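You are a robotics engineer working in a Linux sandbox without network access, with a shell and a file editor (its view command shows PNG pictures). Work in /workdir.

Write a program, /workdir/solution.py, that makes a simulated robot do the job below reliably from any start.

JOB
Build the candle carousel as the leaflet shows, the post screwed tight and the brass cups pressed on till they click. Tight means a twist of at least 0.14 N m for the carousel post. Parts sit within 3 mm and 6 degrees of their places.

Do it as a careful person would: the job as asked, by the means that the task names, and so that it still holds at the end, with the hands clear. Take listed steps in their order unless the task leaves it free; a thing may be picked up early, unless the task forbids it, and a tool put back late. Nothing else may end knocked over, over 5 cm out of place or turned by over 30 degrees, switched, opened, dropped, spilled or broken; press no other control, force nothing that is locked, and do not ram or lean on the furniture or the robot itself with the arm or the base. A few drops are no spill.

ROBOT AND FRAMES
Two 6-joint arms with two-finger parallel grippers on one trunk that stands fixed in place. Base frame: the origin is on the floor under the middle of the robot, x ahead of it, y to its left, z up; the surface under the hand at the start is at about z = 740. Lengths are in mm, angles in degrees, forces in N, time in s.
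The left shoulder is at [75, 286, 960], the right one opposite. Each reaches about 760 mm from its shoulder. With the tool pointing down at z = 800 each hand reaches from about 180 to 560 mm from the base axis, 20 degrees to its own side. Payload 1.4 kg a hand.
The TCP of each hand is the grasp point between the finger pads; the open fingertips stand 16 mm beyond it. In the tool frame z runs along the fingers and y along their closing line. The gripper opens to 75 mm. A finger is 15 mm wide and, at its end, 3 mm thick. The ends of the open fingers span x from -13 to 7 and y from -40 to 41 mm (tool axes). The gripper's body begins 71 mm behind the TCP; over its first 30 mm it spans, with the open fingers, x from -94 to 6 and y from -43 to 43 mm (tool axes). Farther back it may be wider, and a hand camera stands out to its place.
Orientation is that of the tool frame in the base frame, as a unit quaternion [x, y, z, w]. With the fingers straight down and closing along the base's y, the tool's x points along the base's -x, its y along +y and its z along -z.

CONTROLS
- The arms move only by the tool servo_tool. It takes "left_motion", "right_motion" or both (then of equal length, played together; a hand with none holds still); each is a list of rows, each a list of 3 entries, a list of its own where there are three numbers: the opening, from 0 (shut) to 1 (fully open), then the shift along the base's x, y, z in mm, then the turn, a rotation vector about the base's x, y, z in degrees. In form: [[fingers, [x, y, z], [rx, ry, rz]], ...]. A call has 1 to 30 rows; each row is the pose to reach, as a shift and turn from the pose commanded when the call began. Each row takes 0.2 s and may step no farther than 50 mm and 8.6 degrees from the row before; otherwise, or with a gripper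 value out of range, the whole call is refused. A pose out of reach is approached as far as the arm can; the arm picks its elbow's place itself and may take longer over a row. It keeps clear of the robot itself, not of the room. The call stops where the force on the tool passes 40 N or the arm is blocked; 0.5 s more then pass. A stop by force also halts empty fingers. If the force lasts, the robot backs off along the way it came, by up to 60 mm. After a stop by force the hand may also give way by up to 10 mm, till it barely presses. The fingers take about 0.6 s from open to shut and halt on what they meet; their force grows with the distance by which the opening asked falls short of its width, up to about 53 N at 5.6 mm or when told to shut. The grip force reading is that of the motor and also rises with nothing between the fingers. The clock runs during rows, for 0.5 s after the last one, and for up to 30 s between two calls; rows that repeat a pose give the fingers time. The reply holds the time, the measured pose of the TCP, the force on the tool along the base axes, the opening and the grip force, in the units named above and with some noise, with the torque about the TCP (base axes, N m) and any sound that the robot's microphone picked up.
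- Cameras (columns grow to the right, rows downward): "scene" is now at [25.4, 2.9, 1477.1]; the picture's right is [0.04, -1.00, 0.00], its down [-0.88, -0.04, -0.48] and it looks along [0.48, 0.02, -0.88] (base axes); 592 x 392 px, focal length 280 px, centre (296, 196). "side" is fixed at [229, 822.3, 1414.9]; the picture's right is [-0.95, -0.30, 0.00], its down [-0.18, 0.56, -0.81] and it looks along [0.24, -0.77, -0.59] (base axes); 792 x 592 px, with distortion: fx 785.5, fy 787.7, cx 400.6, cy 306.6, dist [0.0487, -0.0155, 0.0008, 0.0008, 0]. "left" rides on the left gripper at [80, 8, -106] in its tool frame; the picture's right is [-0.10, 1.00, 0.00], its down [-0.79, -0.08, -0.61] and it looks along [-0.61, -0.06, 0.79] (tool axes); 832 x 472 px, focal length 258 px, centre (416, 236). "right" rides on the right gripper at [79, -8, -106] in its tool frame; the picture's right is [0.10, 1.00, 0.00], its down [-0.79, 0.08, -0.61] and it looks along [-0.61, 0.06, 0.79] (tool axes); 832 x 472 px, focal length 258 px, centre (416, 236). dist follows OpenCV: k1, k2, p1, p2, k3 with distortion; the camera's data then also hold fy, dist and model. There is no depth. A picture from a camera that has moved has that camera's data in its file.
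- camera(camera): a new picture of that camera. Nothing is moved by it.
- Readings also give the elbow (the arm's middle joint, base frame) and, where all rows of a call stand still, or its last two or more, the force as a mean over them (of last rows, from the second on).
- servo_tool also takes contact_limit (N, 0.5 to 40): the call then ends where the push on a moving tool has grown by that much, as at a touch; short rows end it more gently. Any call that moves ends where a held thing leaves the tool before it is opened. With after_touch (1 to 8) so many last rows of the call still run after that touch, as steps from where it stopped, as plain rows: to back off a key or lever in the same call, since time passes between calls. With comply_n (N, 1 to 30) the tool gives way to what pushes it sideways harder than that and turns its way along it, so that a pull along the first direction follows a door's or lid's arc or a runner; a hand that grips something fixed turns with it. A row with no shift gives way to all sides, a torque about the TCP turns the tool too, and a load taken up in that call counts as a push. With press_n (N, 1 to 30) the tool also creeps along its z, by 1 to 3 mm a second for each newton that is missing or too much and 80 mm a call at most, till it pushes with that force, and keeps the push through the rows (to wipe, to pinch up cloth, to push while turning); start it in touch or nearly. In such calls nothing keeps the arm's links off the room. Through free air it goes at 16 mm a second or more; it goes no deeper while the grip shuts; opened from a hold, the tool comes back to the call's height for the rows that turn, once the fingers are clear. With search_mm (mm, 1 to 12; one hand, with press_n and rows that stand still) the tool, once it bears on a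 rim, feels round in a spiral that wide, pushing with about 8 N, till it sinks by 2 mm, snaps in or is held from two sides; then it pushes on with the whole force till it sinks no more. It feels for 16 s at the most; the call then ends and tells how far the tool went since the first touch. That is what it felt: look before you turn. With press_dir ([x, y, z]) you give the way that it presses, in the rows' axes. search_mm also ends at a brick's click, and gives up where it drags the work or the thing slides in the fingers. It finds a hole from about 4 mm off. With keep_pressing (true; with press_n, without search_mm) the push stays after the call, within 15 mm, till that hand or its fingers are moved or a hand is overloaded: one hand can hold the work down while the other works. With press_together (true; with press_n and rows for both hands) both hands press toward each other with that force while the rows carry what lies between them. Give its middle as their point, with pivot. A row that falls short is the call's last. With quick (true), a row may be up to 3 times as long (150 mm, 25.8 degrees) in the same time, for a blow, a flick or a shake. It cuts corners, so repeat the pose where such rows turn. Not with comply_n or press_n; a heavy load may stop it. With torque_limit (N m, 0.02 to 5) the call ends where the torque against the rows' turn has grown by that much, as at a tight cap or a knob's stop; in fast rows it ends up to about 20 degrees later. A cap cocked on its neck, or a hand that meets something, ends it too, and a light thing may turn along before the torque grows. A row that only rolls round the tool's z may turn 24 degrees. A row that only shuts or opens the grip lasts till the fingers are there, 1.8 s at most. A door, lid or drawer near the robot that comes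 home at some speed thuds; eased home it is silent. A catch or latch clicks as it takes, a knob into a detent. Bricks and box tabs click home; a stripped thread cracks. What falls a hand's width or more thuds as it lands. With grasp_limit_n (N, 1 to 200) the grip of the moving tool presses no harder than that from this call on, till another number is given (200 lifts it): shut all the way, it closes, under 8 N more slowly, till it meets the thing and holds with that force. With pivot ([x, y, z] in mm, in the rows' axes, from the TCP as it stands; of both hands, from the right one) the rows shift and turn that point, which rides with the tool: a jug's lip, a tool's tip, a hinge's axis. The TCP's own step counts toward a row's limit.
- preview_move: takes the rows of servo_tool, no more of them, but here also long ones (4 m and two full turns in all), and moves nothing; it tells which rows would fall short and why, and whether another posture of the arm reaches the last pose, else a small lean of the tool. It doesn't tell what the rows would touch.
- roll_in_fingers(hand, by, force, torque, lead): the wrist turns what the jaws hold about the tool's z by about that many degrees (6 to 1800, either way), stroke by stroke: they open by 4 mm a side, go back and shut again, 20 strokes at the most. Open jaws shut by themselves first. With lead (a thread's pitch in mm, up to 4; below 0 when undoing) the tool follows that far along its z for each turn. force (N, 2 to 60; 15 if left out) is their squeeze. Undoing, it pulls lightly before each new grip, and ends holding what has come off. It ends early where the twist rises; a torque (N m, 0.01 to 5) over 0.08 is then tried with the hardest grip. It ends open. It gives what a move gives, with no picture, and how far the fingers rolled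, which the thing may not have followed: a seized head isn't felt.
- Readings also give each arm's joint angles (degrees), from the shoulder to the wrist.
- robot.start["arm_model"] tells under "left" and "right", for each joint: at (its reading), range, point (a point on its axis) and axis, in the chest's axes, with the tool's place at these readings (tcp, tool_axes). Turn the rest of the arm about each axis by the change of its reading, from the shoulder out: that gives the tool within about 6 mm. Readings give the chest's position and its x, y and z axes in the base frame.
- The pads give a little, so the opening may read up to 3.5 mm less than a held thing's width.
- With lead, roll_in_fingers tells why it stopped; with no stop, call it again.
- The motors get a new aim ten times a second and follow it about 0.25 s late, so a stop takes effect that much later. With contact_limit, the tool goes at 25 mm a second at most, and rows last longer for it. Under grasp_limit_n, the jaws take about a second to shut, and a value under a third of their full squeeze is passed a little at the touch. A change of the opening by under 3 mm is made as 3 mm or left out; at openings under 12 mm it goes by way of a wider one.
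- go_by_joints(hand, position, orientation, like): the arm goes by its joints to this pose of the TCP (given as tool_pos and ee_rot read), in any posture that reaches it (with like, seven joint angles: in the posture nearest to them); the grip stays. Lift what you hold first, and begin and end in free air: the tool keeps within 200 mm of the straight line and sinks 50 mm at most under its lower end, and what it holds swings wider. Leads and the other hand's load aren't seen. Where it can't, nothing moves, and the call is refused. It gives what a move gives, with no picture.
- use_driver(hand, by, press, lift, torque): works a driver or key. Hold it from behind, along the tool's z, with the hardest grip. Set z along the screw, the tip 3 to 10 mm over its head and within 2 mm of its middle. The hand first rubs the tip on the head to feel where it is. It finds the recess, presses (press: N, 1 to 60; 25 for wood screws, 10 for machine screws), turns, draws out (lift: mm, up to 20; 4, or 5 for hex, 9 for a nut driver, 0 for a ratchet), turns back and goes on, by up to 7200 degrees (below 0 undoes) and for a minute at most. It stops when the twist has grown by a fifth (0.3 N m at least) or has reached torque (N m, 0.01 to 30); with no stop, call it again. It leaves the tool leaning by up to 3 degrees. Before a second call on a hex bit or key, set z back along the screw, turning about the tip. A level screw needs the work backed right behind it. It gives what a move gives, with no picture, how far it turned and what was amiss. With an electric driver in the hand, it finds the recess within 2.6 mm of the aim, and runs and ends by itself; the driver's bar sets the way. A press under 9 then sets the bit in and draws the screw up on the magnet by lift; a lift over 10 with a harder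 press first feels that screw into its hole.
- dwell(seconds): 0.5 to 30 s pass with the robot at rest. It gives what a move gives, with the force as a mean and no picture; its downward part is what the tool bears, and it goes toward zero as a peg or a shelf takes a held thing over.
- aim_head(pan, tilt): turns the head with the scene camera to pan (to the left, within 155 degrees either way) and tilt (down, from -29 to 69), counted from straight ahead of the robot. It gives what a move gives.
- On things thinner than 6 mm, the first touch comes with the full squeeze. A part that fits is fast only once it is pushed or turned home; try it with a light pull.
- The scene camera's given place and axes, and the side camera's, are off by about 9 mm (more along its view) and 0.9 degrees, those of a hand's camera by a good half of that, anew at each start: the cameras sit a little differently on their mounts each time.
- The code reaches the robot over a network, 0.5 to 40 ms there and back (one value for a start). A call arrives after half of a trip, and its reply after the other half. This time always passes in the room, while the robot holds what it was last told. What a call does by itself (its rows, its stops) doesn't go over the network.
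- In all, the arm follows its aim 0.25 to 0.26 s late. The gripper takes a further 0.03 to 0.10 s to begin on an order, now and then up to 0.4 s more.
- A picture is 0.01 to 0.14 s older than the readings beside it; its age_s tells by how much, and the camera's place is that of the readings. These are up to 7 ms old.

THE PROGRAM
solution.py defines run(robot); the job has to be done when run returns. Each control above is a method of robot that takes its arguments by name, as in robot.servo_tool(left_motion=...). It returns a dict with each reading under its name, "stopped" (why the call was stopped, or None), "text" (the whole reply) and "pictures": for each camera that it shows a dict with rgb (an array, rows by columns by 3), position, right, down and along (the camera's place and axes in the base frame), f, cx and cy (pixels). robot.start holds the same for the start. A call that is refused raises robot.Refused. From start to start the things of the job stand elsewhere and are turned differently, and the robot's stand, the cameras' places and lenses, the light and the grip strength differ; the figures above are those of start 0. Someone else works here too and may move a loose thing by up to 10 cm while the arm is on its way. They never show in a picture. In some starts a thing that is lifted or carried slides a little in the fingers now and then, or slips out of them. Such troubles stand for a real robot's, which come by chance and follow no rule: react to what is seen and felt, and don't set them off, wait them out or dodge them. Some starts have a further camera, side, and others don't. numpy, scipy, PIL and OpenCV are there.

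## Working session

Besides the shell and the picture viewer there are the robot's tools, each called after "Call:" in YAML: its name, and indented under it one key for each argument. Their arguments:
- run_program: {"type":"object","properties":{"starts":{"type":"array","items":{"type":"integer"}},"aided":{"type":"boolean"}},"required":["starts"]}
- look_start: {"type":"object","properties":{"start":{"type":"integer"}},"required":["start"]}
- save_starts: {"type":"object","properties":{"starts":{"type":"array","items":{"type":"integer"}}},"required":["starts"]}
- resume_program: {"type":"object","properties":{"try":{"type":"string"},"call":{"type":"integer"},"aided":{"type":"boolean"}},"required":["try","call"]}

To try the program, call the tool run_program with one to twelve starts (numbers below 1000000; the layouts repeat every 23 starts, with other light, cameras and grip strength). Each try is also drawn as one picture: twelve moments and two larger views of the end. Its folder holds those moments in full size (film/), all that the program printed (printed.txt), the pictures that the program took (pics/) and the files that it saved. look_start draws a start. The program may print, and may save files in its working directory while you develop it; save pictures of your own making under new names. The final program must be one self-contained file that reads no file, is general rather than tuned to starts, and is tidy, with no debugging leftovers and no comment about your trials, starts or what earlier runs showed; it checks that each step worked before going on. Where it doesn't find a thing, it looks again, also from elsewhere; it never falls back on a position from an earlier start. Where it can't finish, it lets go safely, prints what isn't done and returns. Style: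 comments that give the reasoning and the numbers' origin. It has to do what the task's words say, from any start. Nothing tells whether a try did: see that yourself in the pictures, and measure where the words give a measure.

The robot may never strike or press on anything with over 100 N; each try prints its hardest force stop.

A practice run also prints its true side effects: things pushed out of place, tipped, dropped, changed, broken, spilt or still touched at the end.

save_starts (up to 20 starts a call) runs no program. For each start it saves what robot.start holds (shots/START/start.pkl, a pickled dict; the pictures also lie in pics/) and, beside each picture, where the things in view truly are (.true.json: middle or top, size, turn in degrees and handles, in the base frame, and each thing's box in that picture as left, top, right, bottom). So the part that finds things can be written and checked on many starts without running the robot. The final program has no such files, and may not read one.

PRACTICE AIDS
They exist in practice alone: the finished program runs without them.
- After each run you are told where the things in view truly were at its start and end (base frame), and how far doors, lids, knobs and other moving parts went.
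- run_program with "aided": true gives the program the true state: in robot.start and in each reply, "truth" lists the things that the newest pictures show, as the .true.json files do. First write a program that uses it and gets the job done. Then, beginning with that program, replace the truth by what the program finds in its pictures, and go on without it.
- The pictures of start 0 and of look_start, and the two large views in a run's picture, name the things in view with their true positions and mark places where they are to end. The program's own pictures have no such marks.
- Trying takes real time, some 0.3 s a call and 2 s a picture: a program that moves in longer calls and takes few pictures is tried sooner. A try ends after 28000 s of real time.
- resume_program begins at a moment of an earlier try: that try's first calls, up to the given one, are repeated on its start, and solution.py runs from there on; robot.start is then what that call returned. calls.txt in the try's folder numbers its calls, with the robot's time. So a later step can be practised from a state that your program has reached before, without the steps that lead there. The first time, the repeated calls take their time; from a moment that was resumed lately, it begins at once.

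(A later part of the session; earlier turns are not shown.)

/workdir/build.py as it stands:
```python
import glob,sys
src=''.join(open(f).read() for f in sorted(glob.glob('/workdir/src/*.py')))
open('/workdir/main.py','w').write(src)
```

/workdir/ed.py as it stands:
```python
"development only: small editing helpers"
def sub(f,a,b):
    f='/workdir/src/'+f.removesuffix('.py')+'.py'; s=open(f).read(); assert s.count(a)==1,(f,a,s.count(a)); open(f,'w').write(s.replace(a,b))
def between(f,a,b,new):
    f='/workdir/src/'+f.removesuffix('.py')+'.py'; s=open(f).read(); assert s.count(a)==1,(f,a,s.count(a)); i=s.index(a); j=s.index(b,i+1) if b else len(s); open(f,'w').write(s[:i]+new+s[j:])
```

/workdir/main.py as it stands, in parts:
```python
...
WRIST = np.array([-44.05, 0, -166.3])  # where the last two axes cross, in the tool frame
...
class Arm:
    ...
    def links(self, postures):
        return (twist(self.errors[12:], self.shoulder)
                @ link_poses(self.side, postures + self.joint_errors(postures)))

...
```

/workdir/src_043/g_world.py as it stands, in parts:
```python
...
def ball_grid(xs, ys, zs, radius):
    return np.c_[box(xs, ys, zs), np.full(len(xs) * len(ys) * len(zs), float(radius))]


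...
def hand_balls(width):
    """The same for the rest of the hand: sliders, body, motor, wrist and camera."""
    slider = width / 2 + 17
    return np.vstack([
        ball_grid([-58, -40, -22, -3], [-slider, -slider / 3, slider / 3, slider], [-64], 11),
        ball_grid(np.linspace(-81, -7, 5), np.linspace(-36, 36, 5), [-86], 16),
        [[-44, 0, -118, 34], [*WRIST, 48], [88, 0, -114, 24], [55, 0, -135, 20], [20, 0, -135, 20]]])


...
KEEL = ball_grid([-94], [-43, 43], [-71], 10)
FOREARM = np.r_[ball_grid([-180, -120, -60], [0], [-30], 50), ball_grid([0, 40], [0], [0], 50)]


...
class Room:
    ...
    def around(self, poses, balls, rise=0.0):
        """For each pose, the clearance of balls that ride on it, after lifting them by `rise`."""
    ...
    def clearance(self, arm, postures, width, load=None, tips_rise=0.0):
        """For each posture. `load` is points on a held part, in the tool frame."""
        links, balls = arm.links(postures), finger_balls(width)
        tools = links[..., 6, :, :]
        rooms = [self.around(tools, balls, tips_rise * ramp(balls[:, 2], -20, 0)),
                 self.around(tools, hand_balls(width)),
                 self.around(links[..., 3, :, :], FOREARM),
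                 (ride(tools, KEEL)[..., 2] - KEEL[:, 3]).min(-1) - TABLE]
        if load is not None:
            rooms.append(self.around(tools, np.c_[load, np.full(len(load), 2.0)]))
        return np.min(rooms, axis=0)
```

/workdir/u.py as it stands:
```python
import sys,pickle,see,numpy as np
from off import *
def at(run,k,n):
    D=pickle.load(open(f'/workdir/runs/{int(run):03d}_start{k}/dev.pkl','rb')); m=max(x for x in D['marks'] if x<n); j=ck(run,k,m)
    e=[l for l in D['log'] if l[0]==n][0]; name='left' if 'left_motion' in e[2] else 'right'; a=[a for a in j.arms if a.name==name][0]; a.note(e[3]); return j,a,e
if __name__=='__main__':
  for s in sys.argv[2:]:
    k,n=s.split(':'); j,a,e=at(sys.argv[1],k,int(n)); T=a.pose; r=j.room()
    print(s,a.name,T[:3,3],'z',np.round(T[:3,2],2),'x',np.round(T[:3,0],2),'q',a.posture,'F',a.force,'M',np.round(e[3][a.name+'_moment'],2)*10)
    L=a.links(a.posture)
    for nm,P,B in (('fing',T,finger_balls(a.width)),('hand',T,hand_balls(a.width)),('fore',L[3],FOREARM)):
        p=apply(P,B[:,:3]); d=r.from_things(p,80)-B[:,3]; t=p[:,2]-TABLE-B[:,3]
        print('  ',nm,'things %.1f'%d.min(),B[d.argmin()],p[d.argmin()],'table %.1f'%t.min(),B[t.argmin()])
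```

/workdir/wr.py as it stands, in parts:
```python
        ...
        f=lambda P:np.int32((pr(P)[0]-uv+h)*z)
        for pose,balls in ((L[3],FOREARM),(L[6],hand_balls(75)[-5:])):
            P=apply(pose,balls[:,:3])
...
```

View /workdir/v/a.png

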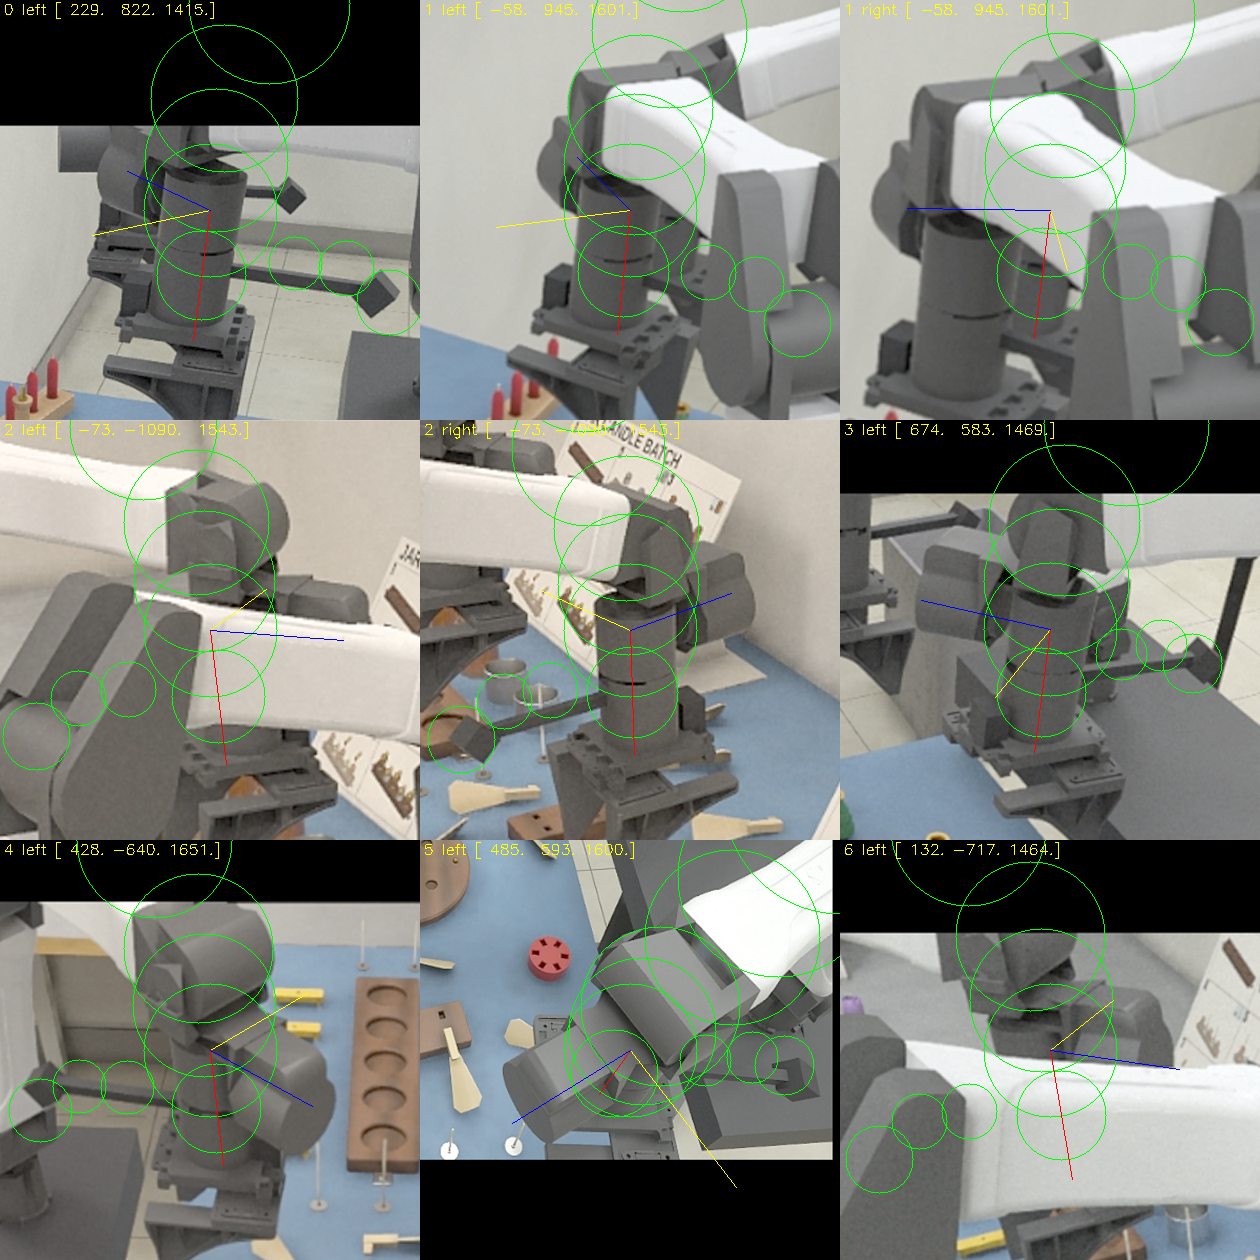

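```bash
cd /workdir && cp -r src src_044 && python - <<'E'
from ed import *
sub('src/g_world.py','''        [[-44, 0, -118, 34], [*WRIST, 48], [88, 0, -114, 24], [55, 0, -135, 20], [20, 0, -135, 20]]])
''','''        [[-44, 0, -118, 34], [-74, 0, -112, 24], [*WRIST, 48]],
        [[88, 0, -114, 24], [55, 0, -128, 24], [20, 0, -135, 24]]])
''')
sub('src/g_world.py','''FOREARM = np.r_[ball_grid([-180, -120, -60], [0], [-30], 50), ball_grid([0, 40], [0], [0], 50)]
''','''# Balls on the forearm and on the link after it, whose motor stands out by 100 mm.
FOREARM = ball_grid([65, 125, 185, 245], [0], [58], 48)
KNUCKLE = np.r_[ball_grid([35], [0], [10], 48), ball_grid([62, 86], [-12, 12], [48, 78], 29)]
''')
sub('src/g_world.py','''                 self.around(links[..., 3, :, :], FOREARM),
''','''                 self.around(links[..., 2, :, :], FOREARM),
                 self.around(links[..., 3, :, :], KNUCKLE),
''')
sub('wr.py',"((L[3],FOREARM),(L[6],hand_balls(75)[-5:]))","((L[2],FOREARM),(L[3],KNUCKLE),(L[6],hand_balls(75)[-6:]))")
sub('u.py',"('fore',L[3],FOREARM)","('fore',L[2],FOREARM),('knuckle',L[3],KNUCKLE)")
E
python build.py; python wr.py 9; python u.py 44 44:807 44:809 44:810 44:814 44:816 44:817 44:819 44:821 | grep -E "^44|knuckle|fore";  python u.py 33 7:1493
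```

```text
25
44:807 left [366.2 278.5 796.1] z [ 0.6  0.6 -0.6] x [-0.8  0.6 -0.2] q [ 32.4  28.  138.   -3.4 145.2  -2.8] F [-1.3  5.9  7.4] M [-2.7 -3.3  0. ]
   fore things 82.2 [40.  0.  0. 50.] [299.2 155.5 928.2] table 138.2 [40.  0.  0. 50.]
44:809 left [330.4 334.7 764.9] z [ 0.4  0.7 -0.6] x [-0.8  0.6  0.2] q [ 26.6  38.1 140.2  -4.  146.5 -14.3] F [-0.6 -2.6  4.3] M [-1.1 -2.1 -1.4]
   fore things 73.1 [-60.   0. -30.  50.] [263.5 203.7 980. ] table 92.1 [40.  0.  0. 50.]
44:810 left [330.7 337.6 760.2] z [ 0.4  0.8 -0.5] x [-0.8  0.6  0.2] q [ 26.6  41.  139.4  -5.2 148.9 -13.3] F [-1.8  0.7  6.5] M [-1.4 -3.5 -1.2]
   fore things 68.5 [-60.   0. -30.  50.] [265.7 202.5 969.8] table 81.4 [40.  0.  0. 50.]
44:814 left [342.1 396.2 832.4] z [-0.3 -0.5 -0.8] x [-0.9  0.4  0.2] q [-22.8  46.   84.3  77.5  73.9 -44.7] F [0.6 1.2 0.2] M [0.4 0.4 0. ]
   fore things 249.3 [40.  0.  0. 50.] [452.9 460.6 992.9] table 202.9 [40.  0.  0. 50.]
44:816 left [333.  374.4 780.6] z [-0.4 -0.5 -0.8] x [-0.8  0.5  0.1] q [-19.4  52.7  87.7  71.9  72.9 -50.4] F [-0.9  0.   1.3] M [0.4 0.3 0.4]
   fore things 238.6 [40.  0.  0. 50.] [456.6 435.5 933.1] table 143.1 [40.  0.  0. 50.]
44:817 left [328.8 370.4 773.9] z [-0.4 -0.5 -0.8] x [-0.8  0.5  0.2] q [-18.9  54.4  87.6  72.3  72.8 -51.1] F [-0.2  0.6  0.4] M [ 0.1 -0.1  0.2]
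   fore things 238.3 [40.  0.  0. 50.] [457.4 431.5 922.1] table 132.1 [40.  0.  0. 50.]
44:819 left [328.7 370.5 773.4] z [-0.4 -0.5 -0.8] x [-0.8  0.5  0.2] q [-18.9  54.8  87.3  72.5  72.9 -51.1] F [-0.8 -0.7  1.5] M [ 0.3 -0.1 -0.1]
   fore things 238.9 [40.  0.  0. 50.] [458.1 431.7 921. ] table 131.0 [40.  0.  0. 50.]
44:821 left [327.1 364.6 763.6] z [-0.5 -0.5 -0.8] x [-0.8  0.5  0.2] q [-18.1  55.9  88.1  70.8  72.3 -50.8] F [ 0.3 -0.2 -0.1] M [ 0.1  0.2 -0.2]
   fore things 237.6 [40.  0.  0. 50.] [457.4 425.9 910.3] table 120.3 [40.  0.  0. 50.]
7:1493 right [ 296.4 -278.9  812.5] z [ 0.  -0.6 -0.8] x [-1.  -0.2  0.1] q [ 27.   29.6 121.1  47.3 126.4  20.7] F [-1.4 -1.3  1.9] M [0.2 0.8 0. ]
   fing things 54.5 [ -2.6 -11.2  14.4   1.6] [ 302.4 -295.7  808.1] table 52.4 [-2.6 11.2 14.4  1.6]
   hand things -2.3 [ -44.     0.  -166.3   48. ] [ 332.6 -161.7  933.1] table 85.2 [-58.   26.6 -64.   11. ]
   fore things 7.5 [40.  0.  0. 50.] [ 342.2 -156.4  965.3] table 175.3 [40.  0.  0. 50.]Traceback (most recent call last):
  File "<stdin>", line 2, in <module>
  File "/workdir/ed.py", line 3, in sub
    f='/workdir/src/'+f.removesuffix('.py')+'.py'; s=open(f).read(); assert s.count(a)==1,(f,a,s.count(a)); open(f,'w').write(s.replace(a,b))
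                                                     ~~~~^^^
FileNotFoundError: [Errno 2] No such file or directory: '/workdir/src/src/g_world.py'
```

View /workdir/v/a.png

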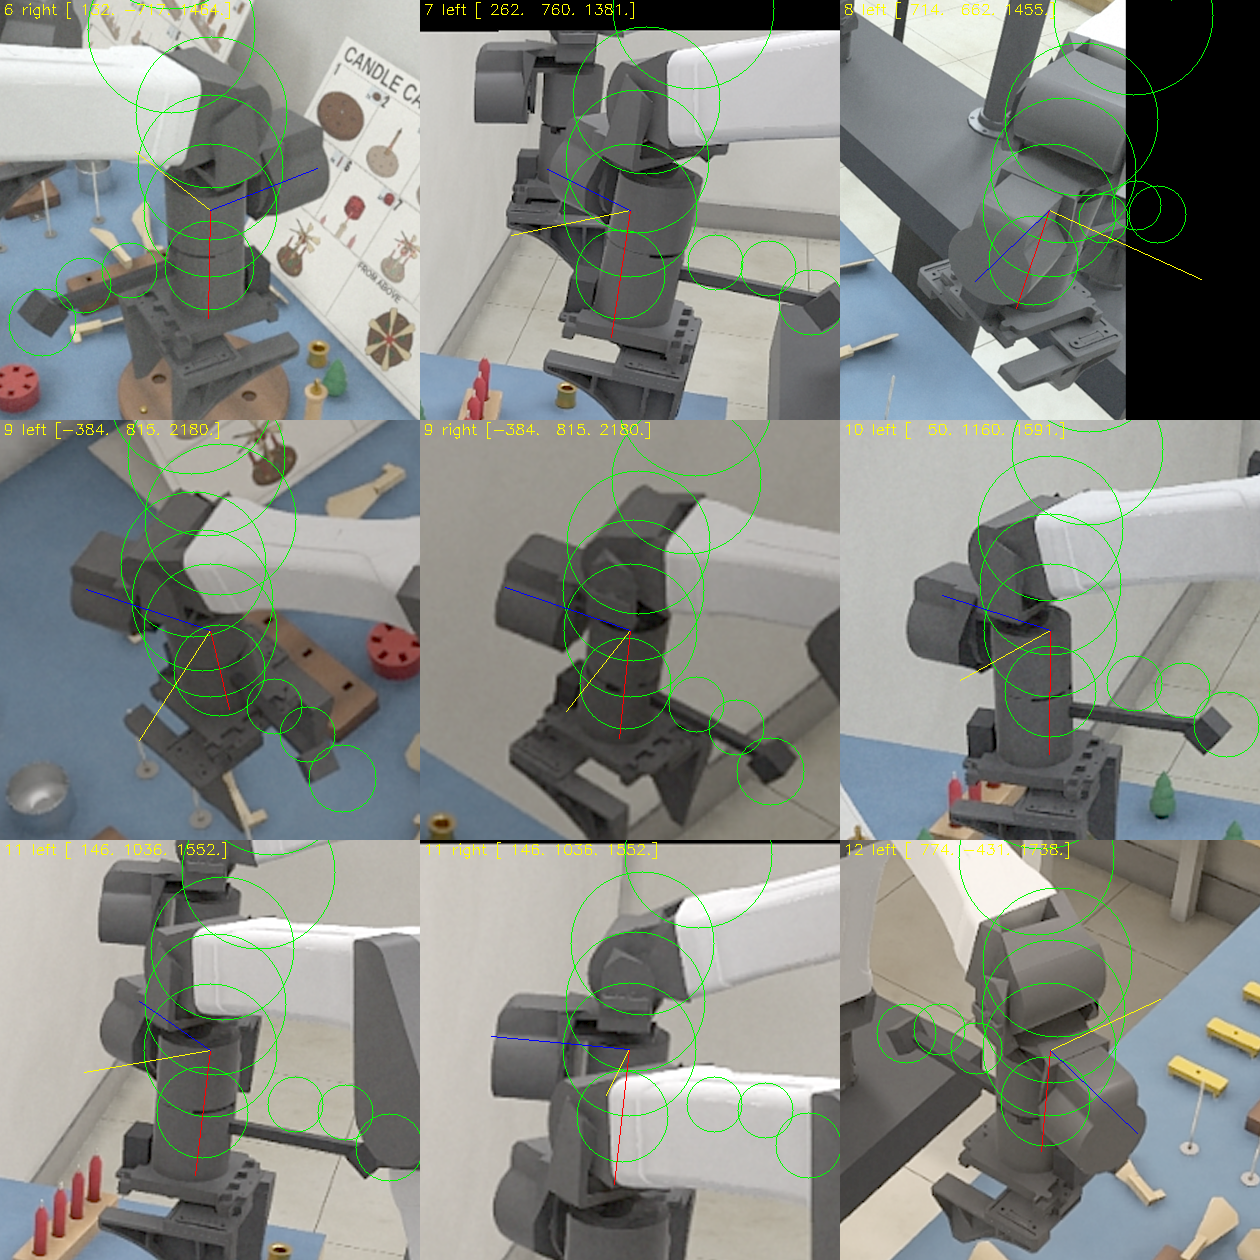

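```bash
cd /workdir && python - <<'E'
from ed import *
sub('g_world','''        [[-44, 0, -118, 34], [*WRIST, 48], [88, 0, -114, 24], [55, 0, -135, 20], [20, 0, -135, 20]]])
''','''        [[-44, 0, -118, 34], [-74, 0, -108, 24], [*WRIST, 48]],
        [[88, 0, -114, 24], [50, 0, -122, 24], [12, 0, -122, 24]]])
''')
sub('g_world','''FOREARM = np.r_[ball_grid([-180, -120, -60], [0], [-30], 50), ball_grid([0, 40], [0], [0], 50)]
''','''# Balls on the forearm and on the link after it, whose motor stands out by 100 mm.
FOREARM = ball_grid([65, 125, 185, 245], [0], [58], 48)
KNUCKLE = np.r_[ball_grid([35], [0], [10], 48), ball_grid([60, 86], [-12, 12], [48, 78], 29)]
''')
sub('g_world','''                 self.around(links[..., 3, :, :], FOREARM),
''','''                 self.around(links[..., 2, :, :], FOREARM),
                 self.around(links[..., 3, :, :], KNUCKLE),
''')
for f,a,b in (('wr.py',"((L[3],FOREARM),(L[6],hand_balls(75)[-5:]))","((L[2],FOREARM),(L[3],KNUCKLE),(L[6],hand_balls(75)[-6:]))"),('u.py',"('fore',L[3],FOREARM)","('fore',L[2],FOREARM),('knuckle',L[3],KNUCKLE)")):
    s=open(f).read(); open(f,'w').write(s.replace(a,b))
E
python build.py; python wr.py 9; python u.py 44 44:807 44:809 44:810 44:814 44:816 44:817 44:819 44:821 | grep -E "^44|knuckle|hand";  python u.py 33 7:1493
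```

```text
25
44:807 left [366.2 278.5 796.1] z [ 0.6  0.6 -0.6] x [-0.8  0.6 -0.2] q [ 32.4  28.  138.   -3.4 145.2  -2.8] F [-1.3  5.9  7.4] M [-2.7 -3.3  0. ]
   hand things 28.4 [ -44.     0.  -166.3   48. ] [306.9 151.1 895.4] table 59.1 [ -7. -36. -86.  16.]
   knuckle things -22.4 [86. 12. 78. 29.] [379.4 119.1 904.2] table 127.2 [ 86. -12.  48.  29.]
44:809 left [330.4 334.7 764.9] z [ 0.4  0.7 -0.6] x [-0.8  0.6  0.2] q [ 26.6  38.1 140.2  -4.  146.5 -14.3] F [-0.6 -2.6  4.3] M [-1.1 -2.1 -1.4]
   hand things 19.7 [  88.    0. -114.   24.] [213.7 301.5 842.4] table 12.4 [-81. -36. -86.  16.]
   knuckle things 23.0 [ 60. -12.  78.  29.] [361.7 142.3 866.8] table 70.0 [ 86. -12.  48.  29.]
44:810 left [330.7 337.6 760.2] z [ 0.4  0.8 -0.5] x [-0.8  0.6  0.2] q [ 26.6  41.  139.4  -5.2 148.9 -13.3] F [-1.8  0.7  6.5] M [-1.4 -3.5 -1.2]
   hand things 19.4 [  88.    0. -114.   24.] [213.  300.5 834.4] table 3.4 [-81. -36. -86.  16.]
   knuckle things 32.2 [ 60. -12.  78.  29.] [362.3 141.7 855. ] table 58.6 [ 86. -12.  48.  29.]
44:814 left [342.1 396.2 832.4] z [-0.3 -0.5 -0.8] x [-0.9  0.4  0.2] q [-22.8  46.   84.3  77.5  73.9 -44.7] F [0.6 1.2 0.2] M [0.4 0.4 0. ]
   hand things 29.6 [-40.   26.6 -64.   11. ] [406.2 431.2 864.9] table 111.0 [-58.   26.6 -64.   11. ]
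   knuckle things 261.4 [35.  0. 10. 48.] [463.2 464.9 992.3] table 145.1 [86. 12. 78. 29.]
44:816 left [333.  374.4 780.6] z [-0.4 -0.5 -0.8] x [-0.8  0.5  0.1] q [-19.4  52.7  87.7  71.9  72.9 -50.4] F [-0.9  0.   1.3] M [0.4 0.3 0.4]
   hand things 5.5 [-25.5  36.  -86.   16. ] [401.9 427.5 823. ] table 55.5 [-58.   26.6 -64.   11. ]
   knuckle things -5.9 [86. 12. 78. 29.] [489.2 458.8 851. ] table 82.0 [86. 12. 78. 29.]
44:817 left [328.8 370.4 773.9] z [-0.4 -0.5 -0.8] x [-0.8  0.5  0.2] q [-18.9  54.4  87.6  72.3  72.8 -51.1] F [-0.2  0.6  0.4] M [ 0.1 -0.1  0.2]
   hand things 10.7 [-25.5  36.  -86.   16. ] [399.6 422.8 813.6] table 46.3 [-58.   26.6 -64.   11. ]
   knuckle things -18.1 [86. 12. 78. 29.] [487.7 453.6 838.8] table 69.8 [86. 12. 78. 29.]
44:819 left [328.7 370.5 773.4] z [-0.4 -0.5 -0.8] x [-0.8  0.5  0.2] q [-18.9  54.8  87.3  72.5  72.9 -51.1] F [-0.8 -0.7  1.5] M [ 0.3 -0.1 -0.1]
   hand things 10.5 [-25.5  36.  -86.   16. ] [399.8 422.8 812.8] table 45.4 [-58.   26.6 -64.   11. ]
   knuckle things -19.4 [86. 12. 78. 29.] [487.9 453.7 837.5] table 68.5 [86. 12. 78. 29.]
44:821 left [327.1 364.6 763.6] z [-0.5 -0.5 -0.8] x [-0.8  0.5  0.2] q [-18.1  55.9  88.1  70.8  72.3 -50.8] F [ 0.3 -0.2 -0.1] M [ 0.1  0.2 -0.2]
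   hand things 16.5 [-25.5  36.  -86.   16. ] [398.5 416.9 802.3] table 35.1 [-58.   26.6 -64.   11. ]
   knuckle things -27.3 [86. 12. 78. 29.] [487.2 447.4 826.6] table 57.6 [86. 12. 78. 29.]
7:1493 right [ 296.4 -278.9  812.5] z [ 0.  -0.6 -0.8] x [-1.  -0.2  0.1] q [ 27.   29.6 121.1  47.3 126.4  20.7] F [-1.4 -1.3  1.9] M [0.2 0.8 0. ]
   fing things 54.5 [ -2.6 -11.2  14.4   1.6] [ 302.4 -295.7  808.1] table 52.4 [-2.6 11.2 14.4  1.6]
   hand things -2.3 [ -44.     0.  -166.3   48. ] [ 332.6 -161.7  933.1] table 85.2 [-58.   26.6 -64.   11. ]
   fore things 160.7 [245.   0.  58.  48.] [ 351.9 -151.  1002.2] table 214.2 [245.   0.  58.  48.]
   knuckle things -14.9 [60. 12. 48. 29.] [ 371.6 -128.2  930.8] table 127.5 [86. 12. 78. 29.]
```

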